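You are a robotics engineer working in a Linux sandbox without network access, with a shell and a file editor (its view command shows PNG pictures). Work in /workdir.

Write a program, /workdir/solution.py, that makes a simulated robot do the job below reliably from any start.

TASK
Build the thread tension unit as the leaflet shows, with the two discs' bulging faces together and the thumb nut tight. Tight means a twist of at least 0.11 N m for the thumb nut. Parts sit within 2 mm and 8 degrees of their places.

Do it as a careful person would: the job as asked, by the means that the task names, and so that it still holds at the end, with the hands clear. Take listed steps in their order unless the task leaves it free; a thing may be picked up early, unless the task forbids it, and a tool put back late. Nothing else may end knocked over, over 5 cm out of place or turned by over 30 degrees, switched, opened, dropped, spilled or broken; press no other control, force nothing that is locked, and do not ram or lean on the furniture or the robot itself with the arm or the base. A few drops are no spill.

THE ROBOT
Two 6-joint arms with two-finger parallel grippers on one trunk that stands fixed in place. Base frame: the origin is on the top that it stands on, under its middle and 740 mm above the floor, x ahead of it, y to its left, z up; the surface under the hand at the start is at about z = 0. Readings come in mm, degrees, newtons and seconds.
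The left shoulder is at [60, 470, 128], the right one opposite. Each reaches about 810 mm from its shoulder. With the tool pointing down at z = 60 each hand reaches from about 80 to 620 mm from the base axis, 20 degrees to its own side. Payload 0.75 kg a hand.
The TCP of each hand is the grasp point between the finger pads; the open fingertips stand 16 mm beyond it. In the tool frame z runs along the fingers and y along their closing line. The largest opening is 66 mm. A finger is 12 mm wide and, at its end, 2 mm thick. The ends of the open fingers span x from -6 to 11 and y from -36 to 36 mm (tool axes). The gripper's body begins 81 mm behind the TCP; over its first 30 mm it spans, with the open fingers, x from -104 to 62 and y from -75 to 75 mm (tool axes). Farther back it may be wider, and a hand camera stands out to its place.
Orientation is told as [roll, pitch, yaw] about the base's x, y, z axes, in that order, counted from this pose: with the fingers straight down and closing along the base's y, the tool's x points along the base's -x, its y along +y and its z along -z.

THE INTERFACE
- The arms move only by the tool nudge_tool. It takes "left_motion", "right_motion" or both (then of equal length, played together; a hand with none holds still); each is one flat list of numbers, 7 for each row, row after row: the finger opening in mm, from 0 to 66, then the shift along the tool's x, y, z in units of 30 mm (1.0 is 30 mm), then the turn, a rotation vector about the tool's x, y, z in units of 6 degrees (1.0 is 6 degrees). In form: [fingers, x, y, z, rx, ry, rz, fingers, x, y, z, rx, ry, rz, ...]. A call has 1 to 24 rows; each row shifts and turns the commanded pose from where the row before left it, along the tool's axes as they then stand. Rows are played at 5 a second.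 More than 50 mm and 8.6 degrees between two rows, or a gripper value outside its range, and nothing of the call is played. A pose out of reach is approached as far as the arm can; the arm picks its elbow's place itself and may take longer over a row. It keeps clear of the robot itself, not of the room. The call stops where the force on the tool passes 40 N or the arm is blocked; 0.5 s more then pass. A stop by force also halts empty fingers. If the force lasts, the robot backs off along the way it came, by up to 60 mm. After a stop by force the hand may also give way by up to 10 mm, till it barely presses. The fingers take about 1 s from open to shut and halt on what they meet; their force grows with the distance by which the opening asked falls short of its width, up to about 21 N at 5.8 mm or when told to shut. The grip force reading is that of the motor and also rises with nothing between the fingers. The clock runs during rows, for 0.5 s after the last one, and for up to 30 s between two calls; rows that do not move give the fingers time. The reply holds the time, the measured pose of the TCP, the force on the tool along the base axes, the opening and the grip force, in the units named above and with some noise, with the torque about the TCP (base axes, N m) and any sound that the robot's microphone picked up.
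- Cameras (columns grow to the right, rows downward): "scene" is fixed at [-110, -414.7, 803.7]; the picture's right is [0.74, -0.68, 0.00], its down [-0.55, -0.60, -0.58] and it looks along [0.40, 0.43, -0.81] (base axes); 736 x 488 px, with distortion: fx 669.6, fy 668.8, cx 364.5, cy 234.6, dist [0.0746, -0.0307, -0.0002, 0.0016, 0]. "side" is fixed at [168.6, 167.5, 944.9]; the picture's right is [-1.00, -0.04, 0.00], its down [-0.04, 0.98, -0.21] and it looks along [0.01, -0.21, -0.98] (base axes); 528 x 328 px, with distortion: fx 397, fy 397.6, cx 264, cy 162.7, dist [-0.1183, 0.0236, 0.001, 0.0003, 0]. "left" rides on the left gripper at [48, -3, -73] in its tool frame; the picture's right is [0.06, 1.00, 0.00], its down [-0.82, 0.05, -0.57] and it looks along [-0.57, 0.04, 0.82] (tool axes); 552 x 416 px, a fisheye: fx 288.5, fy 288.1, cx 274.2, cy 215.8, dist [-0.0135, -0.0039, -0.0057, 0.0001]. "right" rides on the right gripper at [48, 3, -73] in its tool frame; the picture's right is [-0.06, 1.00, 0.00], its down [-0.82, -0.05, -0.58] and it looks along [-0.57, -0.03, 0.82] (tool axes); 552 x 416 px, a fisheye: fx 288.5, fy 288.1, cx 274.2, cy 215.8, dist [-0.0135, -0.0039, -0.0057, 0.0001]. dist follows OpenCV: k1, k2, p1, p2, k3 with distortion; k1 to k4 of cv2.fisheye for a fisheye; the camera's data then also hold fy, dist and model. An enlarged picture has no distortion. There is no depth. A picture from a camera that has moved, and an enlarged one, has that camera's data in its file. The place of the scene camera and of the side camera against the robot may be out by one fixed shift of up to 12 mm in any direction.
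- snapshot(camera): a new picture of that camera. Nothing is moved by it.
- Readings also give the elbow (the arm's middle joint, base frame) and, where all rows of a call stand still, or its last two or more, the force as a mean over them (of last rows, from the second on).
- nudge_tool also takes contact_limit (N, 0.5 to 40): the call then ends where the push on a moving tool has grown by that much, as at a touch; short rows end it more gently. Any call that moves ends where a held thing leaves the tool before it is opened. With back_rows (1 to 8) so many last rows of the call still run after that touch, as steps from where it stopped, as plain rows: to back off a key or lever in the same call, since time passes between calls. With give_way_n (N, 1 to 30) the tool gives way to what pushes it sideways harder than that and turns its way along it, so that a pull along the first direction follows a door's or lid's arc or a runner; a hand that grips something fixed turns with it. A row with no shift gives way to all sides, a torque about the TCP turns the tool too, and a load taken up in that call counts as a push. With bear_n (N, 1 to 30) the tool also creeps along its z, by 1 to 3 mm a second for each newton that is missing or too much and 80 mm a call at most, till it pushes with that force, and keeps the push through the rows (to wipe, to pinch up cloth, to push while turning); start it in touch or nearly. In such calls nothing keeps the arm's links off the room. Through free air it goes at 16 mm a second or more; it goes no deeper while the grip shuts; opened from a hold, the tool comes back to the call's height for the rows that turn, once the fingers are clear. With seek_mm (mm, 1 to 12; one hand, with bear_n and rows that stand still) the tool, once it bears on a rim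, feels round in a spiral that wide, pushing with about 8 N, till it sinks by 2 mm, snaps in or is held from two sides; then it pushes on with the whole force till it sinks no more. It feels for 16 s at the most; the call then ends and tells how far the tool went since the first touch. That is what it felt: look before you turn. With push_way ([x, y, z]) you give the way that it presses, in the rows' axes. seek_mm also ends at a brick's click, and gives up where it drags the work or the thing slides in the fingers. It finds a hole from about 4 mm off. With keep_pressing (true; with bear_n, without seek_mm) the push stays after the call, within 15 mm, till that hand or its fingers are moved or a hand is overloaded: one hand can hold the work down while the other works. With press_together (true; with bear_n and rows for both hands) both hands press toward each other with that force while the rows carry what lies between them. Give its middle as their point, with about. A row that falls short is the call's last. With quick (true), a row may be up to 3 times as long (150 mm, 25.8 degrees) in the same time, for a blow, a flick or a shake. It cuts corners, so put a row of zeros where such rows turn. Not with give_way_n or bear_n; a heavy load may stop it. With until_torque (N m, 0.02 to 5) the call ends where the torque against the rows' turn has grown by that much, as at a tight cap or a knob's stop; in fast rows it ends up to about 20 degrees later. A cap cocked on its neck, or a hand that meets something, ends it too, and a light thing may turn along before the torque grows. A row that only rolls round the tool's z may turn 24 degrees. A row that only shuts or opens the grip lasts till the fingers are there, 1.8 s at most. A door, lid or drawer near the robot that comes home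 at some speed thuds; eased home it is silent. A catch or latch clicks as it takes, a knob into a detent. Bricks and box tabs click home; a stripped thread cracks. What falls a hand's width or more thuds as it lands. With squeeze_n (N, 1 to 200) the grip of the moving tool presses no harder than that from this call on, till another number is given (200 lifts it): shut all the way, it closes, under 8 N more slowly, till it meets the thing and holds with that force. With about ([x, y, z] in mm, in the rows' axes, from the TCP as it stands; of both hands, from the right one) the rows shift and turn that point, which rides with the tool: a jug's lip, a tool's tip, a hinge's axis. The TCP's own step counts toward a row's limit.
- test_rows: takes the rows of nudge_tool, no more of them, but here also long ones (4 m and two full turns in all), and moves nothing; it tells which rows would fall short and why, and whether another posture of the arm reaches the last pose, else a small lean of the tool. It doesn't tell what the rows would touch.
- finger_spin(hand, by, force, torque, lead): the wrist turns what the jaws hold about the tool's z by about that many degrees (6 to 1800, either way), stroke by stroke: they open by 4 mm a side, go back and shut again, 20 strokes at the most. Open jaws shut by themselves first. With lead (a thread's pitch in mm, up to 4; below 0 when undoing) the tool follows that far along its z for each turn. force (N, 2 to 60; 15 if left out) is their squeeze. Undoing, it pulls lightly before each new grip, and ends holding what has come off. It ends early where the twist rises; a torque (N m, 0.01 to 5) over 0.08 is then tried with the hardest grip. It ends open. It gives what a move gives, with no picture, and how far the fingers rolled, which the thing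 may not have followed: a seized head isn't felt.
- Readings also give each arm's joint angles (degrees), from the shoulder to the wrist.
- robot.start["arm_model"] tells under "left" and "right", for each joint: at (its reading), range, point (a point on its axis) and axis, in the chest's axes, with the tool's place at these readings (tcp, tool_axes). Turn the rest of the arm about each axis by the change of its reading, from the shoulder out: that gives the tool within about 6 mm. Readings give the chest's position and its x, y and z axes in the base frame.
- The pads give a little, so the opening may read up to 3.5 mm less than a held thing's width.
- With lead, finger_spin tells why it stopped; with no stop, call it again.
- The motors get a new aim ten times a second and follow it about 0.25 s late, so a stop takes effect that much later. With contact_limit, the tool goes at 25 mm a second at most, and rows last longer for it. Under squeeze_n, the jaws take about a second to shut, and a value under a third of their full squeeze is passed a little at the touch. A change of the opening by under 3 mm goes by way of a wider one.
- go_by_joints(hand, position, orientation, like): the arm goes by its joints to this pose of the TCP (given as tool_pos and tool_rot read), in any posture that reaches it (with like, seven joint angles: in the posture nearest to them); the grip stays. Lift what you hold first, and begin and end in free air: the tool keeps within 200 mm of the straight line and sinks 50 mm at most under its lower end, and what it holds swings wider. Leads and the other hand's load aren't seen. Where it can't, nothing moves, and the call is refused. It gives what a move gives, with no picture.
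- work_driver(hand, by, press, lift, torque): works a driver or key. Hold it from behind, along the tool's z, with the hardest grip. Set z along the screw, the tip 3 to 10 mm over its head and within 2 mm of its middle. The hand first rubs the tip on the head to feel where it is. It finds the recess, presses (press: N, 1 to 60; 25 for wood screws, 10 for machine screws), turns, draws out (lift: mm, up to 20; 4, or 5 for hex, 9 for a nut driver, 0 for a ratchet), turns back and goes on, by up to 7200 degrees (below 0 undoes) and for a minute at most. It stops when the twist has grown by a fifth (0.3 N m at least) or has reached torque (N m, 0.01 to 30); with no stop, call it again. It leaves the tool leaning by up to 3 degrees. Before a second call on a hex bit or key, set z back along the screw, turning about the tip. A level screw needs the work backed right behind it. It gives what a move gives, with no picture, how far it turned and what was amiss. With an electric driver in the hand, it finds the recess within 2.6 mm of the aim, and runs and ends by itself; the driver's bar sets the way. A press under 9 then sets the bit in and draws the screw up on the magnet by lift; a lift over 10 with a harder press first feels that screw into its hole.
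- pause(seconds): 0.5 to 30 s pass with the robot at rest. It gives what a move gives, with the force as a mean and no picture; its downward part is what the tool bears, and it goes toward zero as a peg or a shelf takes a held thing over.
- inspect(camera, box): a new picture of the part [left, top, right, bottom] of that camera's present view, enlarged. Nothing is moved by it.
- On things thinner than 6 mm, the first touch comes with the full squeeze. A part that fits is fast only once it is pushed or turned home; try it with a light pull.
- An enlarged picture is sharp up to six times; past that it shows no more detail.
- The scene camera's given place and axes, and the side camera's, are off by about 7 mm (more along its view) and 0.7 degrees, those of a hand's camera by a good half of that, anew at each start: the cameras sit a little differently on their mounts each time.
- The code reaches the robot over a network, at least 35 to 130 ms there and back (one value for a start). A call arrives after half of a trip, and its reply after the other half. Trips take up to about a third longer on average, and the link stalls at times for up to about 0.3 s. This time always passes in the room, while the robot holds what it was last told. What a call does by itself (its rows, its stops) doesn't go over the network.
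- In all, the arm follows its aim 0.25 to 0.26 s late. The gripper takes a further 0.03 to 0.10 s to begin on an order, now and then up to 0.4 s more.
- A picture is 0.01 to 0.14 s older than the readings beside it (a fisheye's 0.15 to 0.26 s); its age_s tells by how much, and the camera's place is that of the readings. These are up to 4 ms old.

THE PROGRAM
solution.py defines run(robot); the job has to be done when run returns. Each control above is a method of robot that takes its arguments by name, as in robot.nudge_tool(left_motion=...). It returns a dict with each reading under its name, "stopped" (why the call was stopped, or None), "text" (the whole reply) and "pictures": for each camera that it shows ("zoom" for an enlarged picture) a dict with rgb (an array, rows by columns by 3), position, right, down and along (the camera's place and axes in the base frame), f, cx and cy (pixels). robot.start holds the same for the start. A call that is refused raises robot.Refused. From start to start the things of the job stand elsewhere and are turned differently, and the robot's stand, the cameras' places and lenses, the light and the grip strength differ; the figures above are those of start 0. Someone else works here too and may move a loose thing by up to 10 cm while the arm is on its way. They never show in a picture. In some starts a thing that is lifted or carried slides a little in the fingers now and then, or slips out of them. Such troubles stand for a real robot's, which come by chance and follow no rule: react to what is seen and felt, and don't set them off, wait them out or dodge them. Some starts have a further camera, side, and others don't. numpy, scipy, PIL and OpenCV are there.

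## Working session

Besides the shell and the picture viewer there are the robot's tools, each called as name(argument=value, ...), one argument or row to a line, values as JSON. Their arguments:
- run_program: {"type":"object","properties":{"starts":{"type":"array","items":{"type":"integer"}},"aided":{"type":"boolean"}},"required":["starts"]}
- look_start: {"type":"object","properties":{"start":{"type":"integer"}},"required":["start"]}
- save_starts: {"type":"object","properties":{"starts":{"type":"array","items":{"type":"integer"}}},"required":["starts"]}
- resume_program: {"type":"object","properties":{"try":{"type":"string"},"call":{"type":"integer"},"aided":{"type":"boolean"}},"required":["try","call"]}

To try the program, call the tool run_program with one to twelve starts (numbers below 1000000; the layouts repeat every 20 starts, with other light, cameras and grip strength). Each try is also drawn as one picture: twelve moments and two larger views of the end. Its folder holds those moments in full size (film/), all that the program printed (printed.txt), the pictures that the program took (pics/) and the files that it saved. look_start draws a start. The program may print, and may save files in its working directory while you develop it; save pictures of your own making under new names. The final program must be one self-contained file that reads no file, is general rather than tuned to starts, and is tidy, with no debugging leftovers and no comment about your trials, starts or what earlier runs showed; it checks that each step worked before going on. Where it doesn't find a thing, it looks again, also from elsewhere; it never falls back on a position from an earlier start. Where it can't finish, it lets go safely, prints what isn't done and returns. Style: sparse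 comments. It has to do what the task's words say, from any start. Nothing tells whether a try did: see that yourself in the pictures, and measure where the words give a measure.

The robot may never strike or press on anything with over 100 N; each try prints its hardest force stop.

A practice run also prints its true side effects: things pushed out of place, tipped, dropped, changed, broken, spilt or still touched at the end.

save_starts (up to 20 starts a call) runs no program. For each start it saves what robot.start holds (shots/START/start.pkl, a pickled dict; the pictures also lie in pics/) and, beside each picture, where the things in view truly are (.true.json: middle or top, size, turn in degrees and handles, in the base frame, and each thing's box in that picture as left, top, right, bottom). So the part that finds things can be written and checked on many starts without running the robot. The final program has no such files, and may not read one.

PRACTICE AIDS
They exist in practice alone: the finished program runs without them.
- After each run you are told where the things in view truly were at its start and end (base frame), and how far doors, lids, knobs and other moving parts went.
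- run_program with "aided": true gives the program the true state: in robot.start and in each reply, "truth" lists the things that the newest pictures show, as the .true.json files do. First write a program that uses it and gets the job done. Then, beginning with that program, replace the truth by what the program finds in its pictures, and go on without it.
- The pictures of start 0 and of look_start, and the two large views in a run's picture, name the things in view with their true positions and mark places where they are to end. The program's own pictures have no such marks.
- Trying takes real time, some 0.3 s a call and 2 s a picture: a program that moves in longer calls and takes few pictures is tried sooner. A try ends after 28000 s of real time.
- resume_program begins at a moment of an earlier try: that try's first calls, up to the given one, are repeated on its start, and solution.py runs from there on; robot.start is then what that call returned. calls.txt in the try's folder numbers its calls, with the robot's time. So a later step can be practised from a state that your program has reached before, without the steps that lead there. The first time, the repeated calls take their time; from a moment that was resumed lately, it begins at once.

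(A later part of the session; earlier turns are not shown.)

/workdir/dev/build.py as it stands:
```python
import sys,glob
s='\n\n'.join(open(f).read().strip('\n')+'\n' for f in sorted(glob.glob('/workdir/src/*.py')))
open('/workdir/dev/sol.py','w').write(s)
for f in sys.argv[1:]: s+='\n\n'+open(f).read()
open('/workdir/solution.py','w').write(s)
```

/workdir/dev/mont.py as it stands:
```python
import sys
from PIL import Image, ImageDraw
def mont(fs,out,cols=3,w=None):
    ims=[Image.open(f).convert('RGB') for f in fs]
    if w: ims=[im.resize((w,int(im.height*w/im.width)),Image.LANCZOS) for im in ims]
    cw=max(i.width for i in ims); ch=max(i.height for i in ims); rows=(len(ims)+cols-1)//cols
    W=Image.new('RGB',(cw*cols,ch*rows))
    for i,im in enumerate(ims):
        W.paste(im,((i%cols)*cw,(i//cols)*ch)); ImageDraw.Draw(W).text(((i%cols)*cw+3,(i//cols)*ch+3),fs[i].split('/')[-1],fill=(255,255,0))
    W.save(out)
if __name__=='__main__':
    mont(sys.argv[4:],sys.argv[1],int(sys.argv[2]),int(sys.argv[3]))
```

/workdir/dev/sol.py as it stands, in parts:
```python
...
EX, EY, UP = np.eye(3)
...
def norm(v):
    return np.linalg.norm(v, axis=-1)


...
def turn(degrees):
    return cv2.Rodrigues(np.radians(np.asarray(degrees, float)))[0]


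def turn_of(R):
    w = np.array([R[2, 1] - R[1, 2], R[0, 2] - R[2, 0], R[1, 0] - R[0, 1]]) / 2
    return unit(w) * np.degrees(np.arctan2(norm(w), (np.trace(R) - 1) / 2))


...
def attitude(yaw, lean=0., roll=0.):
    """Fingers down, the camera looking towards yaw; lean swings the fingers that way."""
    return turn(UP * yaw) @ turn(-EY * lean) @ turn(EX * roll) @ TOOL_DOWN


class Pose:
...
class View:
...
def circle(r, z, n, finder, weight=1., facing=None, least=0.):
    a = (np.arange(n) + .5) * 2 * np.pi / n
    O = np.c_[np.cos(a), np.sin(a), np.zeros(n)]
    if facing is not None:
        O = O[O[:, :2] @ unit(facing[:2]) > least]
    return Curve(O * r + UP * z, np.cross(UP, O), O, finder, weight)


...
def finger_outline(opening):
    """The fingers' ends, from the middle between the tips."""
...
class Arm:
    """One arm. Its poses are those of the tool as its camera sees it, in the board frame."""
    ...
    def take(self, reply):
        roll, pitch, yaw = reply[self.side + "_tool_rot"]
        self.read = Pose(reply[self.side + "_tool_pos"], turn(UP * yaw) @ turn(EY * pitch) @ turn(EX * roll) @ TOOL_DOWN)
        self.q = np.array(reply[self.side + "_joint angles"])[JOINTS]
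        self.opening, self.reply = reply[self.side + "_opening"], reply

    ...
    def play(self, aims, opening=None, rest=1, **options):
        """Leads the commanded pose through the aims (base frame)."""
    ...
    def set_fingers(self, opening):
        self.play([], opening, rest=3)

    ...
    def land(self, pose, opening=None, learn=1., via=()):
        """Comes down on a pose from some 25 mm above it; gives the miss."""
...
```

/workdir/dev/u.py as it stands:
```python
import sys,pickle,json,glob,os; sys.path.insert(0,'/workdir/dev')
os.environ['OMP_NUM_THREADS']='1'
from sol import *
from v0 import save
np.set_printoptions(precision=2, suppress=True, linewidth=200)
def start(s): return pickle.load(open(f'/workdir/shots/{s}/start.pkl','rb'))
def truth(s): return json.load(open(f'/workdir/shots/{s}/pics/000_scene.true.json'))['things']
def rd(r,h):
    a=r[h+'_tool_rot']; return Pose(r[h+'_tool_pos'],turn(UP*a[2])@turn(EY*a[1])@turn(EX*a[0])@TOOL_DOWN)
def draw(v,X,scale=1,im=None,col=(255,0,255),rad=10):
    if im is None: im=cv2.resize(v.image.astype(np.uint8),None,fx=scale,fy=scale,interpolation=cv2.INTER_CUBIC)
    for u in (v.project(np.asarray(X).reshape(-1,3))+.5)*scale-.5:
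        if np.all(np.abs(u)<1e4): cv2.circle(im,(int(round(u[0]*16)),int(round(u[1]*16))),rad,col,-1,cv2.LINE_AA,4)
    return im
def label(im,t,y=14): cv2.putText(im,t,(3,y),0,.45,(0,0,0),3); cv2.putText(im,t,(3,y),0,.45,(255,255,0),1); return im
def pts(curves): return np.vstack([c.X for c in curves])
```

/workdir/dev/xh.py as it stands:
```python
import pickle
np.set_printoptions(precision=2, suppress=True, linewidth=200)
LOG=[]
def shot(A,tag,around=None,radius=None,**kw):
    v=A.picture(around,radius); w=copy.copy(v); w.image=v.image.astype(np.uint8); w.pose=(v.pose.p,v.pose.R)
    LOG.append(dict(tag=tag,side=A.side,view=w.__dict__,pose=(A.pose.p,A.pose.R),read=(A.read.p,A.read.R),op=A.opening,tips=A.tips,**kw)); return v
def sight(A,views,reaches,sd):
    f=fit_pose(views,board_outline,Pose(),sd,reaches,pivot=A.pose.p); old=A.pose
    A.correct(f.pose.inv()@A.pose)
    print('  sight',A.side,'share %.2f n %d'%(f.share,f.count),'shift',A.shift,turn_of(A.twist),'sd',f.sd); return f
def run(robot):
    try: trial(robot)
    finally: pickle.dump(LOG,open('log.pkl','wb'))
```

resume_program(
  try="runs/010_start0",
  call=215,
  aided=true,
)

```text
start 0: the program ran to its end; ended at 371 s after 63 calls; force stops 0; side effects: tension dial is still touched; tension nut is still touched; picture: runs/012_start0/film.png
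truly, at the start (base frame, mm): tension disc middle [170.0, -175.0, 21.0], turned -90.0 degrees; tension disc middle [160.0, 145.0, 21.0], turned -90.0 degrees; spring cup middle [225.0, -100.0, 21.0], turned -90.0 degrees; beehive spring middle [74.0, 76.0, 9.0], turned -148.0 degrees; stop washer middle [270.0, -185.0, 20.0], turned -90.0 degrees; numbered dial middle [299.0, 223.0, 18.0], turned 26.0 degrees; thumb nut middle [314.0, 161.0, 18.0], turned 36.0 degrees; tension stud holder middle [220.0, 20.0, 51.0], turned -90.0 degrees; tension unit job board middle [245.0, 20.0, 13.0], turned -90.0 degrees; tension unit leaflet middle [515.0, 20.0, 133.0], turned -90.0 degrees
truly, at the end (base frame, mm): tension disc middle [219.0, 16.0, 48.0], turned -94.0 degrees; tension disc middle [219.0, 16.0, 50.0], turned -84.0 degrees; spring cup middle [219.0, 16.0, 56.0], turned -84.0 degrees; numbered dial middle [218.0, 17.0, 73.0], turned 104.0 degrees; thumb nut middle [219.0, 16.0, 86.0], turned 27.0 degrees; tension stud holder middle [219.0, 16.0, 51.0], turned -88.0 degrees; tension unit job board middle [245.0, 20.0, 13.0], turned -90.0 degrees; tension unit leaflet middle [515.0, 20.0, 133.0], turned -90.0 degrees
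oll -260.0 ->-259.1 t 324.7 p [223.8  21.5  97.9] F [-1.2, 3.2, 0.5] T [0.04, 0.0, -0.01] op 27.7 None
roll 260 ->259.1 t 329.3 p [221.6  20.8  97.4] F [-0.9, 0.0, 2.3] T [-0.2, -0.08, 0.0] op 16.8 None
    [('ial', [219.0, 16.0, 73.0], 42.0, 0), ('nut', [219.0, 16.0, 88.0], 141.0, 0), ('der', [219.0, 16.0, 51.0], -88.0, 0)]
roll -260.0 ->-259.4 t 333.4 p [224.4  21.   97.3] F [-1.1, 2.0, 0.1] T [-0.05, -0.11, -0.04] op 27.7 None
roll 260 ->259.4 t 338.0 p [222.2  20.7  96.6] F [1.6, -4.3, 4.1] T [0.08, 0.09, 0.08] op 16.8 None
    [('ial', [219.0, 16.0, 73.0], 42.0, 0), ('nut', [219.0, 16.0, 87.0], -120.0, 0), ('der', [219.0, 16.0, 51.0], -88.0, 0)]
roll -260.0 ->-259.2 t 342.1 p [223.3  21.3  96.2] F [-2.1, 4.6, -1.3] T [-0.2, -0.02, -0.03] op 28.1 None
roll 260 ->200.6 t 347.4 p [222.1  20.5  96.3] F [-0.7, 2.8, -0.8] T [-0.2, -0.09, -0.06] op 17.2 stopped in row 14 (left hand): the torque grew by the amount asked; the commanded pose is now the measured one
    [('ial', [218.0, 17.0, 73.0], 108.0, 0), ('nut', [219.0, 16.0, 86.0], 43.0, 0), ('der', [219.0, 16.0, 51.0], -88.0, 0)]
roll 2 ->1.1 t 348.8 p [222.1  20.5  96.3] F [-0.6, -0.6, -0.4] T [-0.08, 0.02, 0.06] op 17.2 None
     mean [-0.1, -0.01, 0.08]
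roll 2 ->1.7 t 351.1 p [222.1  20.5  96.3] F [-1.2, 3.0, -1.2] T [-0.24, -0.04, 0.05] op 17.2 None
     mean [-0.2, 0.0, 0.06]
roll 2 ->2.4 t 353.4 p [222.1  20.5  96.3] F [2.1, -3.0, 1.6] T [0.22, -0.12, 0.03] op 17.2 None
     mean [0.2, -0.09, 0.0]
roll 2 ->1.7 t 355.8 p [222.1  20.5  96.3] F [-0.4, 1.9, -0.9] T [-0.27, -0.06, 0.05] op 17.2 None
     mean [-0.26, -0.02, 0.03]
roll 2 ->2.1 t 358.1 p [222.1  20.5  96.3] F [0.4, -2.6, 1.9] T [0.23, -0.14, 0.06] op 17.2 None
     mean [0.19, -0.06, 0.03]
roll 2 ->1.9 t 360.4 p [222.1  20.5  96.3] F [-1.2, 2.8, -0.8] T [-0.21, -0.04, 0.06] op 17.2 None
     mean [-0.24, -0.02, 0.08]
roll 2 ->1.8 t 362.7 p [222.1  20.5  96.3] F [-0.3, 1.7, -1.5] T [-0.24, -0.05, 0.1] op 17.2 None
     mean [-0.2, -0.03, 0.05]
roll 2 ->2.1 t 365.1 p [222.1  20.5  96.3] F [0.9, -2.5, 1.3] T [0.23, -0.06, 0.08] op 17.2 None
     mean [0.19, -0.07, 0.07]
roll 2 ->1.8 t 367.4 p [222.2  20.6  96.3] F [-0.8, 2.4, 0.0] T [-0.21, -0.07, 0.07] op 17.2 None
     mean [-0.2, -0.08, 0.05]
roll 2 ->2.5 t 369.9 p [222.4  20.6  96.3] F [3.2, -5.6, 3.3] T [0.21, -0.1, 0.07] op 17.2 None
     mean [0.09, -0.15, 0.09]
    [('ial', [218.0, 17.0, 73.0], 104.0, 0), ('nut', [219.0, 16.0, 86.0], 27.0, 0), ('der', [219.0, 16.0, 51.0], -88.0, 0)]
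```

```bash
cd /workdir; cat runs/012_start0/printed.txt | cut -c1-230
```

```text
  sight left share 0.47 n 107 shift [-3.82 -4.8   2.66] [-2.01  0.77  0.31] sd [0.31 0.32 0.34 0.1  0.13 0.15]
  sight left share 0.46 n 167 shift [-4.43 -5.02  2.37] [-2.    0.61  0.29] sd [0.18 0.14 0.2  0.09 0.1  0.11]
   R [-0.33  0.94  0.94  0.33] tips at [-0.48  0.17 90.83] tilt [-0.01  0.76]
roll 130 ->129.2 t 269.0 p [219.8  22.1 104.4] F [-1.9, 2.7, 7.4] T [0.02, 0.06, 0.08] op 17.2 None
    [('ial', [220.0, 17.0, 74.0], 39.0, 2), ('nut', [220.0, 17.0, 93.0], -114.0, 2), ('der', [220.0, 18.0, 52.0], -90.0, 2)]
roll 0.01 ->0.7 t 271.7 p [223.2  20.8 104.1] F [-1.2, 0.7, 1.3] T [0.11, 0.08, 0.02] op 28.1 None
  sight left share 0.31 n 51 shift [-3.89 -3.45  2.37] [-1.17  0.86  0.39] sd [0.89 0.37 0.59 0.24 0.32 0.27]
  sight left share 0.36 n 120 shift [-3.31 -2.98  2.51] [-1.33  0.8   0.4 ] sd [0.35 0.27 0.19 0.19 0.13 0.16]
   R [ 0.94 -0.35 -0.35 -0.94] tips at [ 3.02 -3.9  88.53] tilt [-0.42  1.72]
roll -130 ->-129.6 t 274.4 p [223.7  20.5 103.7] F [-0.8, 3.8, 0.2] T [-0.15, -0.02, 0.0] op 28.1 None
  sight left share 0.51 n 115 shift [-4.5  -4.65  2.53] [-1.95  0.74  0.2 ] sd [0.31 0.33 0.32 0.09 0.13 0.14]
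  sight left share 0.47 n 174 shift [-4.97 -4.89  2.36] [-1.92  0.62  0.29] sd [0.18 0.13 0.2  0.08 0.1  0.11]
   R [-0.33  0.95  0.94  0.33] tips at [-1.61 -0.11 88.13] tilt [-0.07  1.03]
roll -130 ->-130.3 t 277.0 p [223.3  20.9 103.4] F [1.2, -2.2, 2.3] T [0.18, 0.17, -0.01] op 28.1 None
  sight left share 0.52 n 119 shift [-2.67 -6.25  2.52] [-1.43  0.07  0.43] sd [0.27 0.45 0.35 0.1  0.12 0.13]
  sight left share 0.56 n 208 shift [-2.62 -6.39  2.34] [-1.38  0.06  0.5 ] sd [0.15 0.16 0.21 0.08 0.11 0.09]
   R [-0.51 -0.86 -0.86  0.51] tips at [-1.98 -7.78 87.65] tilt [0.45 1.67]
roll 260 ->259.5 t 282.4 p [227.8  22.4 102.2] F [-0.7, 4.0, -0.2] T [0.25, -0.01, 0.0] op 16.8 None
    [('ial', [221.0, 19.0, 73.0], 39.0, 0), ('nut', [221.0, 19.0, 91.0], -11.0, 0), ('der', [221.0, 19.0, 51.0], -91.0, 0)]
roll -259.3 ->-258.5 t 286.8 p [225.5  21.5 101.6] F [1.0, -1.2, 1.2] T [0.22, 0.1, 0.0] op 27.7 None
roll 260 ->259.1 t 292.0 p [226.3  21.9 100.6] F [-0.7, 1.3, 0.7] T [0.27, -0.1, -0.01] op 16.8 None
    [('ial', [221.0, 18.0, 73.0], 39.0, 0), ('nut', [220.0, 18.0, 91.0], 87.0, 0), ('der', [220.0, 18.0, 51.0], -90.0, 0)]
roll -259.9 ->-259.3 t 296.1 p [225.   21.  100.3] F [0.1, -0.3, -1.0] T [-0.18, 0.02, -0.01] op 27.7 None
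roll 260 ->259.6 t 301.9 p [224.2  20.4  98.9] F [-1.0, -0.5, 0.4] T [0.12, -0.02, 0.02] op 16.8 None
    [('ial', [219.0, 16.0, 73.0], 42.0, 0), ('nut', [218.0, 17.0, 90.0], -167.0, 0), ('der', [218.0, 16.0, 51.0], -87.0, 0)]
roll -260.2 ->-259.7 t 306.1 p [223.9  21.1  98.9] F [-0.6, 1.2, 0.3] T [0.02, -0.03, -0.01] op 27.7 None
roll 260 ->259.5 t 310.5 p [221.8  21.   98.6] F [-2.8, 6.8, 0.8] T [-0.29, -0.07, 0.04] op 17.2 None
    [('ial', [219.0, 16.0, 73.0], 42.0, 0), ('nut', [218.0, 16.0, 89.0], -63.0, 0), ('der', [218.0, 16.0, 51.0], -88.0, 0)]
roll -260.0 ->-259.3 t 315.4 p [223.6  20.7  98.9] F [0.8, -1.2, 0.2] T [0.01, 0.09, 0.01] op 28.1 None
roll 260 ->259.3 t 320.1 p [221.9  20.7  98.2] F [-1.9, 1.6, 1.1] T [0.05, 0.06, 0.0] op 16.8 None
    [('ial', [219.0, 16.0, 73.0], 42.0, 0), ('nut', [218.0, 16.0, 88.0], 38.0, 0), ('der', [218.0, 16.0, 51.0], -88.0, 0)]
roll -260.0 ->-259.1 t 324.7 p [223.8  21.5  97.9] F [-1.2, 3.2, 0.5] T [0.04, 0.0, -0.01] op 27.7 None
roll 260 ->259.1 t 329.3 p [221.6  20.8  97.4] F [-0.9, 0.0, 2.3] T [-0.2, -0.08, 0.0] op 16.8 None
    [('ial', [219.0, 16.0, 73.0], 42.0, 0), ('nut', [219.0, 16.0, 88.0], 141.0, 0), ('der', [219.0, 16.0, 51.0], -88.0, 0)]
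roll -260.0 ->-259.4 t 333.4 p [224.4  21.   97.3] F [-1.1, 2.0, 0.1] T [-0.05, -0.11, -0.04] op 27.7 None
roll 260 ->259.4 t 338.0 p [222.2  20.7  96.6] F [1.6, -4.3, 4.1] T [0.08, 0.09, 0.08] op 16.8 None
    [('ial', [219.0, 16.0, 73.0], 42.0, 0), ('nut', [219.0, 16.0, 87.0], -120.0, 0), ('der', [219.0, 16.0, 51.0], -88.0, 0)]
roll -260.0 ->-259.2 t 342.1 p [223.3  21.3  96.2] F [-2.1, 4.6, -1.3] T [-0.2, -0.02, -0.03] op 28.1 None
roll 260 ->200.6 t 347.4 p [222.1  20.5  96.3] F [-0.7, 2.8, -0.8] T [-0.2, -0.09, -0.06] op 17.2 stopped in row 14 (left hand): the torque grew by the amount asked; the commanded pose is now the measured one
    [('ial', [218.0, 17.0, 73.0], 108.0, 0), ('nut', [219.0, 16.0, 86.0], 43.0, 0), ('der', [219.0, 16.0, 51.0], -88.0, 0)]
roll 2 ->1.1 t 348.8 p [222.1  20.5  96.3] F [-0.6, -0.6, -0.4] T [-0.08, 0.02, 0.06] op 17.2 None
     mean [-0.1, -0.01, 0.08]
roll 2 ->1.7 t 351.1 p [222.1  20.5  96.3] F [-1.2, 3.0, -1.2] T [-0.24, -0.04, 0.05] op 17.2 None
     mean [-0.2, 0.0, 0.06]
roll 2 ->2.4 t 353.4 p [222.1  20.5  96.3] F [2.1, -3.0, 1.6] T [0.22, -0.12, 0.03] op 17.2 None
     mean [0.2, -0.09, 0.0]
roll 2 ->1.7 t 355.8 p [222.1  20.5  96.3] F [-0.4, 1.9, -0.9] T [-0.27, -0.06, 0.05] op 17.2 None
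     mean [-0.26, -0.02, 0.03]
roll 2 ->2.1 t 358.1 p [222.1  20.5  96.3] F [0.4, -2.6, 1.9] T [0.23, -0.14, 0.06] op 17.2 None
     mean [0.19, -0.06, 0.03]
roll 2 ->1.9 t 360.4 p [222.1  20.5  96.3] F [-1.2, 2.8, -0.8] T [-0.21, -0.04, 0.06] op 17.2 None
     mean [-0.24, -0.02, 0.08]
roll 2 ->1.8 t 362.7 p [222.1  20.5  96.3] F [-0.3, 1.7, -1.5] T [-0.24, -0.05, 0.1] op 17.2 None
     mean [-0.2, -0.03, 0.05]
roll 2 ->2.1 t 365.1 p [222.1  20.5  96.3] F [0.9, -2.5, 1.3] T [0.23, -0.06, 0.08] op 17.2 None
     mean [0.19, -0.07, 0.07]
roll 2 ->1.8 t 367.4 p [222.2  20.6  96.3] F [-0.8, 2.4, 0.0] T [-0.21, -0.07, 0.07] op 17.2 None
     mean [-0.2, -0.08, 0.05]
roll 2 ->2.5 t 369.9 p [222.4  20.6  96.3] F [3.2, -5.6, 3.3] T [0.21, -0.1, 0.07] op 17.2 None
     mean [0.09, -0.15, 0.09]
    [('ial', [218.0, 17.0, 73.0], 104.0, 0), ('nut', [219.0, 16.0, 86.0], 27.0, 0), ('der', [219.0, 16.0, 51.0], -88.0, 0)]
```

```bash
cd /workdir; tail -4 runs/012_start0/calls.txt
cat > dev/x5.py <<'E'
def trial(robot):
    robot.nudge_tool(left_motion=[30.,0,0,0,0,0,0]*3+[30.,0,0,-.6,0,0,0]+[30.,0,0,0,0,0,-22/6]*6)
    now=robot.pause(seconds=.5); robot.start=pickle.load(open('/workdir/shots/0/start.pkl','rb'))
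    board=Pose([220,20,0]); A=Arm(robot,'left',board); A.take(now); A.aim=A.read; A.tips=np.array([3.84,1.01,18.]); A.opening_aim=30.
    A.shift=np.array([-4.,-5,2.4]); A.twist=turn([-1.9,.6,.3])
    ax=A.tips-[3.7,0,0]; R=attitude(-40); stud=np.array([-1,-4.,0])
    def tr():
        T=robot.snapshot(camera='left')['truth']
        return [(t['name'][-3:],t['centre'],t['yaw'],t['tilt']) for t in T if t['name'] in('thumb nut','numbered dial','tension stud holder')]
    def torque(n=4): return np.array([robot.pause(seconds=.5)['left_torque'][2] for _ in range(n)])
    for k in range(3): print(A.land(Pose(stud+UP*84.5-R@ax,R),learn=.8))
    shot(A,'pre',UP*85,30)
    print('free',torque(),tr())
    for s in (1,1,-1,-1,1):
        robot.nudge_tool(left_motion=[30.,0,0,0,0,0,s*4/6]); print('free',s,torque())
    robot.nudge_tool(left_motion=[0.,0,0,0,0,0,0]*5); A.take(robot.pause(seconds=.5)); q0=A.q[5]; print('shut',A.opening,torque())
    for k in range(1,13):
        r=robot.nudge_tool(left_motion=[0.,0,0,0,0,0,2.5/6]*3); A.take(r); t=torque()
        print(k*7.5,'lag %.2f'%(k*7.5-(q0-A.q[5])),'T %.3f'%t.mean(),t,A.opening,r['stopped'],[l for l in r['text'].split('\n') if not l.startswith(('right','chest','left','t:'))],tr() if k%2==0 else '')
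        if t.mean()>.3: break
    robot.nudge_tool(left_motion=[30.,0,0,0,0,0,0]*4); print(torque(),tr()); shot(A,'end',UP*85,30)
E
python3 dev/build.py dev/xh.py dev/x5.py
```

```text
275 369.9 s nudge_tool
276 371.0 s pause
277 371.1 s snapshot
278 371.2 s inspect
```

resume_program(
  try="runs/012_start0",
  call=275,
  aided=true,
)

```text
start 0: the program ran to its end; ended at 494 s after 115 calls; force stops 0; side effects: none; picture: runs/013_start0/film.png
truly, at the start (base frame, mm): tension disc middle [170.0, -175.0, 21.0], turned -90.0 degrees; tension disc middle [160.0, 145.0, 21.0], turned -90.0 degrees; spring cup middle [225.0, -100.0, 21.0], turned -90.0 degrees; beehive spring middle [74.0, 76.0, 9.0], turned -148.0 degrees; stop washer middle [270.0, -185.0, 20.0], turned -90.0 degrees; numbered dial middle [299.0, 223.0, 18.0], turned 26.0 degrees; thumb nut middle [314.0, 161.0, 18.0], turned 36.0 degrees; tension stud holder middle [220.0, 20.0, 51.0], turned -90.0 degrees; tension unit job board middle [245.0, 20.0, 13.0], turned -90.0 degrees; tension unit leaflet middle [515.0, 20.0, 133.0], turned -90.0 degrees
truly, at the end (base frame, mm): tension disc middle [220.0, 16.0, 48.0], turned -95.0 degrees; tension disc middle [219.0, 15.0, 50.0], turned -84.0 degrees; spring cup middle [220.0, 15.0, 56.0], turned -86.0 degrees; numbered dial middle [219.0, 16.0, 73.0], turned 95.0 degrees; thumb nut middle [219.0, 16.0, 86.0], turned -28.0 degrees; tension stud holder middle [219.0, 16.0, 51.0], turned -89.0 degrees; tension unit job board middle [245.0, 20.0, 13.0], turned -90.0 degrees; tension unit leaflet middle [515.0, 20.0, 133.0], turned -90.0 degrees
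[-1.76 -3.74 11.9 ]
[-0.26  0.16 -0.3 ]
[ 0.24 -0.04  0.4 ]
free [0.01 0.03 0.01 0.02] [('ial', [218.0, 17.0, 73.0], 104.0, 0), ('nut', [219.0, 16.0, 86.0], 27.0, 0), ('der', [219.0, 16.0, 51.0], -88.0, 0)]
free 1 [ 0.03 -0.04  0.03 -0.01]
free 1 [-0.03 -0.02  0.01  0.01]
free -1 [-0.03 -0.03 -0.01 -0.04]
free -1 [-0.02 -0.01  0.   -0.03]
free 1 [ 0.    0.04  0.03 -0.01]
shut 16.8 [-0.01  0.01  0.   -0.02]
7.5 lag 0.50 T 0.020 [0.03 0.03 0.02 0.  ] 16.8 None [] 
15.0 lag 0.30 T 0.050 [0.06 0.06 0.03 0.05] 16.8 None [] [('ial', [218.0, 17.0, 73.0], 103.0, 0), ('nut', [219.0, 16.0, 86.0], 12.0, 0), ('der', [219.0, 16.0, 51.0], -88.0, 0)]
22.5 lag 0.70 T 0.022 [0.01 0.02 0.02 0.04] 16.8 None [] 
30.0 lag 0.90 T 0.015 [ 0.01  0.04 -0.01  0.02] 16.8 None [] [('ial', [218.0, 17.0, 73.0], 101.0, 0), ('nut', [219.0, 16.0, 86.0], -2.0, 0), ('der', [219.0, 16.0, 51.0], -88.0, 0)]
37.5 lag 0.60 T 0.027 [0.05 0.04 0.01 0.01] 16.4 None [] 
45.0 lag 0.80 T 0.065 [0.08 0.05 0.06 0.07] 16.8 None [] [('ial', [218.0, 17.0, 73.0], 100.0, 0), ('nut', [219.0, 16.0, 86.0], -13.0, 0), ('der', [219.0, 16.0, 51.0], -88.0, 0)]
52.5 lag 1.20 T 0.077 [0.09 0.08 0.07 0.07] 16.8 None [] 
60.0 lag 1.20 T 0.088 [0.1  0.08 0.09 0.08] 16.8 None [] [('ial', [218.0, 16.0, 73.0], 98.0, 0), ('nut', [219.0, 16.0, 86.0], -24.0, 0), ('der', [219.0, 16.0, 51.0], -88.0, 0)]
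67.5 lag 1.40 T 0.117 [0.14 0.11 0.11 0.11] 16.8 None [] 
75.0 lag 1.00 T 0.077 [0.08 0.04 0.08 0.11] 16.8 None [] [('ial', [219.0, 16.0, 73.0], 96.0, 0), ('nut', [219.0, 16.0, 86.0], -27.0, 0), ('der', [219.0, 16.0, 51.0], -88.0, 0)]
82.5 lag 1.20 T 0.083 [0.09 0.07 0.09 0.08] 16.8 None [] 
90.0 lag 0.20 T 0.020 [0.03 0.02 0.   0.03] 16.4 None [] [('ial', [219.0, 16.0, 73.0], 95.0, 0), ('nut', [219.0, 16.0, 86.0], -28.0, 0), ('der', [219.0, 16.0, 51.0], -89.0, 0)]
[ 0.01  0.02  0.02 -0.03] [('ial', [219.0, 16.0, 73.0], 95.0, 0), ('nut', [219.0, 16.0, 86.0], -28.0, 0), ('der', [219.0, 16.0, 51.0], -89.0, 0)]
```

```bash
cd /workdir; cat runs/013_start0/printed.txt | cut -c1-230 | head -18
```

```text
[-1.76 -3.74 11.9 ]
[-0.26  0.16 -0.3 ]
[ 0.24 -0.04  0.4 ]
free [0.01 0.03 0.01 0.02] [('ial', [218.0, 17.0, 73.0], 104.0, 0), ('nut', [219.0, 16.0, 86.0], 27.0, 0), ('der', [219.0, 16.0, 51.0], -88.0, 0)]
free 1 [ 0.03 -0.04  0.03 -0.01]
free 1 [-0.03 -0.02  0.01  0.01]
free -1 [-0.03 -0.03 -0.01 -0.04]
free -1 [-0.02 -0.01  0.   -0.03]
free 1 [ 0.    0.04  0.03 -0.01]
shut 16.8 [-0.01  0.01  0.   -0.02]
7.5 lag 0.50 T 0.020 [0.03 0.03 0.02 0.  ] 16.8 None [] 
15.0 lag 0.30 T 0.050 [0.06 0.06 0.03 0.05] 16.8 None [] [('ial', [218.0, 17.0, 73.0], 103.0, 0), ('nut', [219.0, 16.0, 86.0], 12.0, 0), ('der', [219.0, 16.0, 51.0], -88.0, 0)]
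22.5 lag 0.70 T 0.022 [0.01 0.02 0.02 0.04] 16.8 None [] 
30.0 lag 0.90 T 0.015 [ 0.01  0.04 -0.01  0.02] 16.8 None [] [('ial', [218.0, 17.0, 73.0], 101.0, 0), ('nut', [219.0, 16.0, 86.0], -2.0, 0), ('der', [219.0, 16.0, 51.0], -88.0, 0)]
37.5 lag 0.60 T 0.027 [0.05 0.04 0.01 0.01] 16.4 None [] 
45.0 lag 0.80 T 0.065 [0.08 0.05 0.06 0.07] 16.8 None [] [('ial', [218.0, 17.0, 73.0], 100.0, 0), ('nut', [219.0, 16.0, 86.0], -13.0, 0), ('der', [219.0, 16.0, 51.0], -88.0, 0)]
52.5 lag 1.20 T 0.077 [0.09 0.08 0.07 0.07] 16.8 None [] 
60.0 lag 1.20 T 0.088 [0.1  0.08 0.09 0.08] 16.8 None [] [('ial', [218.0, 16.0, 73.0], 98.0, 0), ('nut', [219.0, 16.0, 86.0], -24.0, 0), ('der', [219.0, 16.0, 51.0], -88.0, 0)]
```

```bash
cd /workdir; tail -3 runs/013_start0/calls.txt
cat > dev/x6.py <<'E'
def trial(robot):
    now=robot.pause(seconds=.5); robot.start=pickle.load(open('/workdir/shots/0/start.pkl','rb'))
    board=Pose([220,20,0]); A=Arm(robot,'left',board); A.take(now); A.aim=A.read; A.tips=np.array([3.84,1.01,18.]); A.opening_aim=30.
    A.shift=np.array([-4.,-5,2.4]); A.twist=turn([-1.9,.6,.3])
    R=attitude(-40); stud=np.array([-1,-4.,0])
    def tr():
        T=robot.snapshot(camera='left')['truth']
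        return [(t['name'][-3:],t['centre'][:2],t['yaw']) for t in T if t['name'] in('thumb nut','numbered dial','tension stud holder')]
    def rolls(by,step,op):
        n=int(np.ceil(abs(by)/step)); A.take(robot.nudge_tool(left_motion=[op,0,0,0,0,0,by/n/6]*n)); A.aim=Pose(A.aim.p,A.aim.R@turn(UP*by))
    def place(x,z):
        for k in range(3):
            e=A.land(Pose(stud+UP*(80+z)-R@(A.tips-[3.7-x,0,0]),R),30,learn=.8)
            if norm(e)<.7: break
        return e
    for x,z,step in ((0,2,3),(2,2,3),(3.7,2,3),(1,7,3),(1,3,20)):
        e=place(x,z); A.play([],0,rest=5); rolls(-35,12,0.); a=tr(); shot(A,'g',UP*85,22); T=[]
        if step<10:
            for k in range(8): rolls(12,step,0.); T.append((A.reply['left_torque'][2],round(turn_of(A.read.R.T@A.aim.R)[2],1)))
        else: rolls(120,step,0.)
        op=A.opening; A.set_fingers(30); print(x,z,step,e,op,'from',a[1],'to',tr(),[tuple(map(float,t)) for t in T])
    place(1,3); A.play([],0,rest=5); rolls(-35,12,0.); print(tr())
    r=robot.finger_spin(hand='left',by=180,torque=.2,force=60,lead=1.); print(r['stopped'],[l for l in r['text'].split('\n') if not l.startswith(('right','chest'))],tr())
E
python3 dev/build.py dev/xh.py dev/x6.py
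```

```text
388 494.1 s pause
389 494.2 s snapshot
390 494.3 s inspect
```

resume_program(
  try="runs/013_start0",
  call=388,
  aided=true,
)

```text
start 0: the program ran to its end; ended at 623 s after 87 calls; force stops 0; side effects: tension nut is still touched; picture: runs/014_start0/film.png
truly, at the start (base frame, mm): tension disc middle [170.0, -175.0, 21.0], turned -90.0 degrees; tension disc middle [160.0, 145.0, 21.0], turned -90.0 degrees; spring cup middle [225.0, -100.0, 21.0], turned -90.0 degrees; beehive spring middle [74.0, 76.0, 9.0], turned -148.0 degrees; stop washer middle [270.0, -185.0, 20.0], turned -90.0 degrees; numbered dial middle [299.0, 223.0, 18.0], turned 26.0 degrees; thumb nut middle [314.0, 161.0, 18.0], turned 36.0 degrees; tension stud holder middle [220.0, 20.0, 51.0], turned -90.0 degrees; tension unit job board middle [245.0, 20.0, 13.0], turned -90.0 degrees; tension unit leaflet middle [515.0, 20.0, 133.0], turned -90.0 degrees
truly, at the end (base frame, mm): tension disc middle [227.0, 5.0, 48.0], turned -100.0 degrees; tension disc middle [227.0, 5.0, 50.0], turned -89.0 degrees; spring cup middle [227.0, 5.0, 56.0], turned -91.0 degrees; numbered dial middle [226.0, 6.0, 73.0], turned 88.0 degrees; thumb nut middle [227.0, 5.0, 86.0], turned -33.0 degrees; tension stud holder middle [227.0, 5.0, 51.0], turned -94.0 degrees; tension unit job board middle [246.0, 19.0, 13.0], turned -90.0 degrees; tension unit leaflet middle [515.0, 20.0, 133.0], turned -90.0 degrees
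0 2 3 [ 0.14  0.26 -1.5 ] 0.0 from ('nut', [219.0, 15.0], -28.0) to [('ial', [223.0, 6.0], 92.0), ('nut', [224.0, 4.0], -32.0), ('der', [223.0, 7.0], -91.0)] [(0.18, 0.8), (0.22, 0.9), (0.23, 1.0), (0.05, 0.1), (-0.04, 0.5), (0.0, 1.3), (0.1, 1.4), (0.07, 1.6)]
2 2 3 [ 0.81 -0.15  2.6 ] 0.0 from ('nut', [223.0, 10.0], -14.0) to [('ial', [227.0, 11.0], 83.0), ('nut', [228.0, 10.0], -42.0), ('der', [228.0, 10.0], -98.0)] [(0.13, 1.0), (0.24, 1.8), (0.17, 1.4), (0.29, 2.6), (0.21, 2.2), (0.17, 2.4), (0.01, 1.7), (-0.05, 9.7)]
3.7 2 3 [ 0.81  0.74 -0.8 ] 0.0 from ('nut', [228.0, 10.0], -38.0) to [('ial', [229.0, 10.0], 84.0), ('nut', [229.0, 10.0], -38.0), ('der', [229.0, 10.0], -98.0)] [(0.0, 20.1), (0.04, 20.8), (0.04, 20.7), (0.09, 20.8), (0.1, 20.9), (0.02, 20.4), (0.02, 20.4), (0.02, 20.6)]
1 7 3 [-0.42  1.11  2.2 ] 0.0 from ('nut', [228.0, 10.0], -37.0) to [('ial', [233.0, 9.0], 82.0), ('nut', [234.0, 9.0], -39.0), ('der', [232.0, 9.0], -99.0)] [(0.09, 20.3), (0.0, 20.3), (-0.01, 20.5), (0.04, 20.7), (0.07, 20.7), (0.06, 20.9), (0.09, 21.0), (0.03, 20.7)]
1 3 20 [-0.92 -0.39 -1.4 ] 0.0 from ('nut', [230.0, 9.0], -38.0) to [('ial', [231.0, 4.0], 84.0), ('nut', [232.0, 3.0], -37.0), ('der', [231.0, 5.0], -98.0)] []
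[('ial', [226.0, 6.0], 88.0), ('nut', [227.0, 5.0], -33.0), ('der', [227.0, 5.0], -94.0)]
the jaws are shut, and hold nothing ['t: 622.9', 'left_tool_pos: [216.2, 18.4, 96.2]', 'left_tool_rot: [2.1, 0.2, -6.2]', 'left_wrist_force: [-4.4, 5.6, 1.9]', 'left_mean force: [-4.32, 5.38, 1.84]', 'left_torque: [-0.21, -0.08, -0.04]', 'left_opening: 0.0', 'left_grip_force: 16.5', 'left_joint angles: [71.2, 27.9, 0.0, 75.5, -0.7, 78.6, 65.1]', 'left_elbow: [121.9, 286.8, 365.0]', 'fingers rolled: 0.0', 'strokes: 0', 'stopped: the jaws are shut, and hold nothing'] [('ial', [226.0, 6.0], 88.0), ('nut', [227.0, 5.0], -33.0), ('der', [227.0, 5.0], -94.0)]
```

```bash
cd /workdir; cat runs/014_start0/printed.txt | cut -c1-330 | head -4; python3 dev/mont.py v/a.png 5 280 $(ls runs/014_start0/pics/*_zoom.png | tail -5)
```

```text
0 2 3 [ 0.14  0.26 -1.5 ] 0.0 from ('nut', [219.0, 15.0], -28.0) to [('ial', [223.0, 6.0], 92.0), ('nut', [224.0, 4.0], -32.0), ('der', [223.0, 7.0], -91.0)] [(0.18, 0.8), (0.22, 0.9), (0.23, 1.0), (0.05, 0.1), (-0.04, 0.5), (0.0, 1.3), (0.1, 1.4), (0.07, 1.6)]
2 2 3 [ 0.81 -0.15  2.6 ] 0.0 from ('nut', [223.0, 10.0], -14.0) to [('ial', [227.0, 11.0], 83.0), ('nut', [228.0, 10.0], -42.0), ('der', [228.0, 10.0], -98.0)] [(0.13, 1.0), (0.24, 1.8), (0.17, 1.4), (0.29, 2.6), (0.21, 2.2), (0.17, 2.4), (0.01, 1.7), (-0.05, 9.7)]
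3.7 2 3 [ 0.81  0.74 -0.8 ] 0.0 from ('nut', [228.0, 10.0], -38.0) to [('ial', [229.0, 10.0], 84.0), ('nut', [229.0, 10.0], -38.0), ('der', [229.0, 10.0], -98.0)] [(0.0, 20.1), (0.04, 20.8), (0.04, 20.7), (0.09, 20.8), (0.1, 20.9), (0.02, 20.4), (0.02, 20.4), (0.02, 20.6)]
1 7 3 [-0.42  1.11  2.2 ] 0.0 from ('nut', [228.0, 10.0], -37.0) to [('ial', [233.0, 9.0], 82.0), ('nut', [234.0, 9.0], -39.0), ('der', [232.0, 9.0], -99.0)] [(0.09, 20.3), (0.0, 20.3), (-0.01, 20.5), (0.04, 20.7), (0.07, 20.7), (0.06, 20.9), (0.09, 21.0), (0.03, 20.7)]
```

View /workdir/v/a.png

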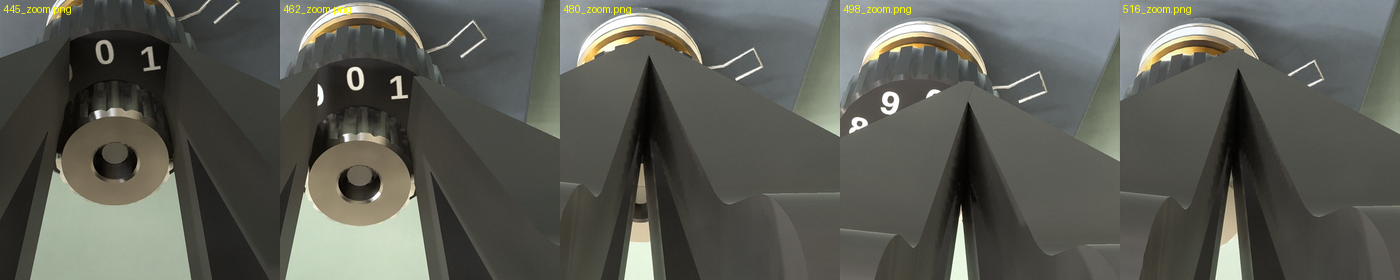

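```bash
cd /workdir
cat >> dev/u.py <<'E'
def logs(run):
    L=pickle.load(open(glob.glob(f'/workdir/runs/{run}*/log.pkl')[0],'rb'))
    for e in L:
        if 'view' in e:
            v=View.__new__(View); v.__dict__.update(e['view']); v.image=v.image.astype(np.float32); v.pose=Pose(*v.pose); e['v']=v
        for k in ('pose','read'):
            if k in e: e[k]=Pose(*e[k])
    return L
def sheet(ims,cols,w,out='/workdir/v/a.png'):
    ims=[cv2.resize(i,(w,int(i.shape[0]*w/i.shape[1])),interpolation=cv2.INTER_AREA) for i in ims]; h=max(i.shape[0] for i in ims)
    S=np.zeros((h*((len(ims)+cols-1)//cols),w*cols,3),np.uint8)
    for k,i in enumerate(ims): S[k//cols*h:k//cols*h+i.shape[0],k%cols*w:k%cols*w+w]=i
    cv2.imwrite(out,S[...,::-1])
E
cat > dev/t12.py <<'E'
from u import *
ims=[]
for run,idx in (('013',(0,1)),('014',(0,)),('012',(2,4,6))):
    L=logs(run)
    for i in idx:
        e=L[i+(1 if run=='012' and L[i]['tag']=='w' else 0)]; v=e['v']
        im=draw(v,(e['pose']@Pose(e['tips']))@pts(finder:=finger_outline(e['op'])),rad=24)
        st=np.array([-1,-4.,0]) if run!='012' else np.array([0,-2.,0])
        im=draw(v,np.vstack([circle(8.3,93 if run!='012' else 99.5,40,None).X,circle(16,80,40,None).X])+st,im=im,col=(0,255,255),rad=24)
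        ims.append(label(im,run+e['tag']))
sheet(ims,3,450)
E
python3 dev/t12.py
```

```text
(no output)
```

View /workdir/v/a.png

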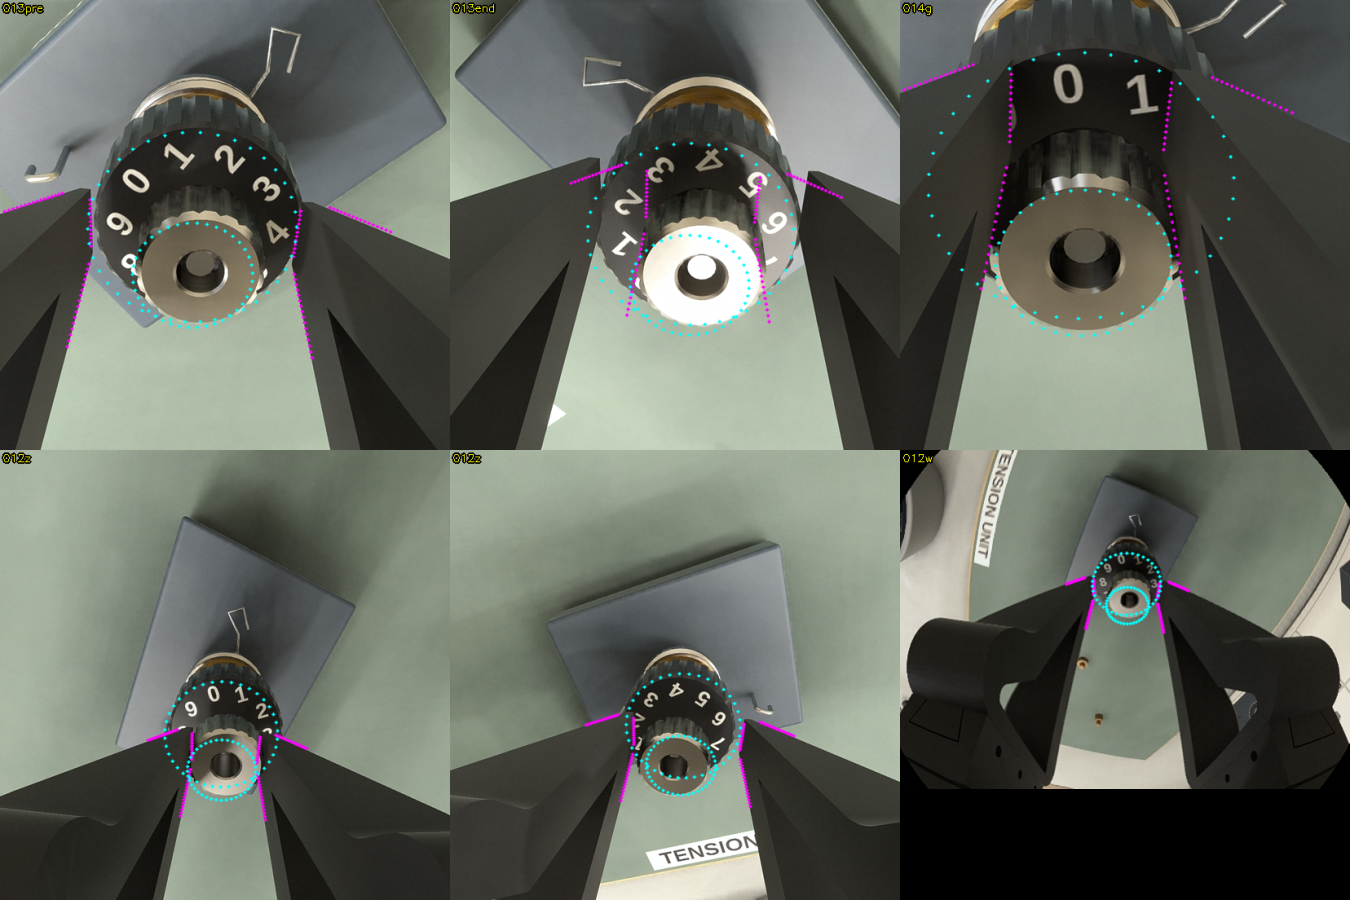

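```bash
cd /workdir; echo 0 > dev/variant.txt
cat > dev/x6.py <<'E'
def trial(robot):
    V=int(open('/workdir/dev/variant.txt').read()); open('/workdir/dev/variant.txt','w').write(str(V+1))
    now=robot.pause(seconds=.5); robot.start=pickle.load(open('/workdir/shots/0/start.pkl','rb'))
    board=Pose([220,20,0]); A=Arm(robot,'left',board); A.take(now); A.aim=A.read; A.tips=np.array([3.84,1.01,18.]); A.opening_aim=30.
    A.shift=np.array([-4.,-5,2.4]); A.twist=turn([-1.9,.6,.3])
    R=attitude(-60); stud=np.array([-1,-4.,0])
    def tr():
        T=robot.snapshot(camera='left')['truth']
        return [(t['name'][-3:],t['centre'][:2],t['yaw']) for t in T if t['name'] in('thumb nut','tension stud holder')]
    x,z,step=[(2.5,3,0),(3.7,2.5,3),(3.7,2.5,8),(6.5,2.5,3),(3.7,7,3)][V]
    grip=A.tips-[3.7-x,0,0]
    A.land(Pose(stud+UP*100-R@grip,R),30)
    for k in range(4):
        e=A.land(Pose(stud+UP*(80+z)-R@grip,R),30,learn=.7)
        if norm(e)<.7: break
    shot(A,'pre',UP*85,25); print(V,x,z,step,e)
    if step==0:
        r=robot.finger_spin(hand='left',by=90,torque=.15,force=60,lead=1.); print(r['stopped'],[l for l in r['text'].split('\n') if not l.startswith(('right','chest','left'))],tr()); return
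    A.play([],0,rest=6); out=[]; lag0=turn_of(A.read.R.T@A.aim.R)[2]
    for k in range(6):
        a=A.aim; c=grip-A.tips+[3.7,0,0]; n=2 if step==8 else 4
        A.play([a@Pose(c-turn(UP*step*j)@c,turn(UP*step*j)) for j in range(1,n+1)],rest=0)
        print('  T',A.reply['left_torque'][2],'lag %.1f'%(turn_of(A.read.R.T@A.aim.R)[2]-lag0),A.opening,tr())
    shot(A,'post',UP*85,25)
E
python3 dev/build.py dev/xh.py dev/x6.py
```

```text
(no output)
```

resume_program(
  try="runs/013_start0",
  call=388,
  aided=true,
)

```text
start 0: the program ran to its end; ended at 520 s after 6 calls; force stops 0; side effects: none; picture: runs/015_start0/film.png
truly, at the start (base frame, mm): tension disc middle [170.0, -175.0, 21.0], turned -90.0 degrees; tension disc middle [160.0, 145.0, 21.0], turned -90.0 degrees; spring cup middle [225.0, -100.0, 21.0], turned -90.0 degrees; beehive spring middle [74.0, 76.0, 9.0], turned -148.0 degrees; stop washer middle [270.0, -185.0, 20.0], turned -90.0 degrees; numbered dial middle [299.0, 223.0, 18.0], turned 26.0 degrees; thumb nut middle [314.0, 161.0, 18.0], turned 36.0 degrees; tension stud holder middle [220.0, 20.0, 51.0], turned -90.0 degrees; tension unit job board middle [245.0, 20.0, 13.0], turned -90.0 degrees; tension unit leaflet middle [515.0, 20.0, 133.0], turned -90.0 degrees
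truly, at the end (base frame, mm): tension disc middle [220.0, 16.0, 48.0], turned -95.0 degrees; tension disc middle [220.0, 16.0, 50.0], turned -84.0 degrees; spring cup middle [220.0, 15.0, 56.0], turned -86.0 degrees; numbered dial middle [219.0, 16.0, 73.0], turned 94.0 degrees; thumb nut middle [219.0, 16.0, 86.0], turned -31.0 degrees; tension stud holder middle [219.0, 16.0, 51.0], turned -89.0 degrees; tension unit job board middle [245.0, 20.0, 13.0], turned -90.0 degrees; tension unit leaflet middle [515.0, 20.0, 133.0], turned -90.0 degrees
0 2.5 3 0 [-0.35 -0.11  0.2 ]
None ['t: 519.5', 'fingers rolled: 90.0', 'strokes: 3'] [('nut', [219.0, 16.0], -31.0), ('der', [219.0, 16.0], -89.0)]
```

resume_program(
  try="runs/013_start0",
  call=388,
  aided=true,
)

```text
start 0: the program ran to its end; ended at 513 s after 18 calls; force stops 0; side effects: tension dial is still touched; tension nut is still touched; picture: runs/016_start0/film.png
truly, at the start (base frame, mm): tension disc middle [170.0, -175.0, 21.0], turned -90.0 degrees; tension disc middle [160.0, 145.0, 21.0], turned -90.0 degrees; spring cup middle [225.0, -100.0, 21.0], turned -90.0 degrees; beehive spring middle [74.0, 76.0, 9.0], turned -148.0 degrees; stop washer middle [270.0, -185.0, 20.0], turned -90.0 degrees; numbered dial middle [299.0, 223.0, 18.0], turned 26.0 degrees; thumb nut middle [314.0, 161.0, 18.0], turned 36.0 degrees; tension stud holder middle [220.0, 20.0, 51.0], turned -90.0 degrees; tension unit job board middle [245.0, 20.0, 13.0], turned -90.0 degrees; tension unit leaflet middle [515.0, 20.0, 133.0], turned -90.0 degrees
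truly, at the end (base frame, mm): tension disc middle [220.0, 16.0, 47.0], turned -95.0 degrees; tension disc middle [220.0, 15.0, 50.0], turned -85.0 degrees; spring cup middle [220.0, 15.0, 56.0], turned -86.0 degrees; numbered dial middle [219.0, 16.0, 73.0], turned 93.0 degrees; thumb nut middle [219.0, 16.0, 86.0], turned -31.0 degrees; tension stud holder middle [219.0, 16.0, 51.0], turned -89.0 degrees; tension unit job board middle [245.0, 20.0, 13.0], turned -90.0 degrees; tension unit leaflet middle [515.0, 20.0, 133.0], turned -90.0 degrees
1 3.7 2.5 3 [-0.45  0.03  0.2 ]
  T 0.13 lag 1.2 17.2 [('nut', [219.0, 16.0], -29.0), ('der', [219.0, 16.0], -89.0)]
  T 0.11 lag 0.7 16.8 [('nut', [219.0, 16.0], -29.0), ('der', [219.0, 16.0], -89.0)]
  T 0.16 lag 1.2 16.8 [('nut', [219.0, 16.0], -30.0), ('der', [219.0, 16.0], -89.0)]
  T 0.12 lag 1.2 16.8 [('nut', [219.0, 16.0], -30.0), ('der', [219.0, 16.0], -89.0)]
  T 0.2 lag 1.2 17.2 [('nut', [219.0, 16.0], -31.0), ('der', [219.0, 16.0], -89.0)]
  T 0.13 lag 0.6 16.8 [('nut', [219.0, 16.0], -31.0), ('der', [219.0, 16.0], -89.0)]
```

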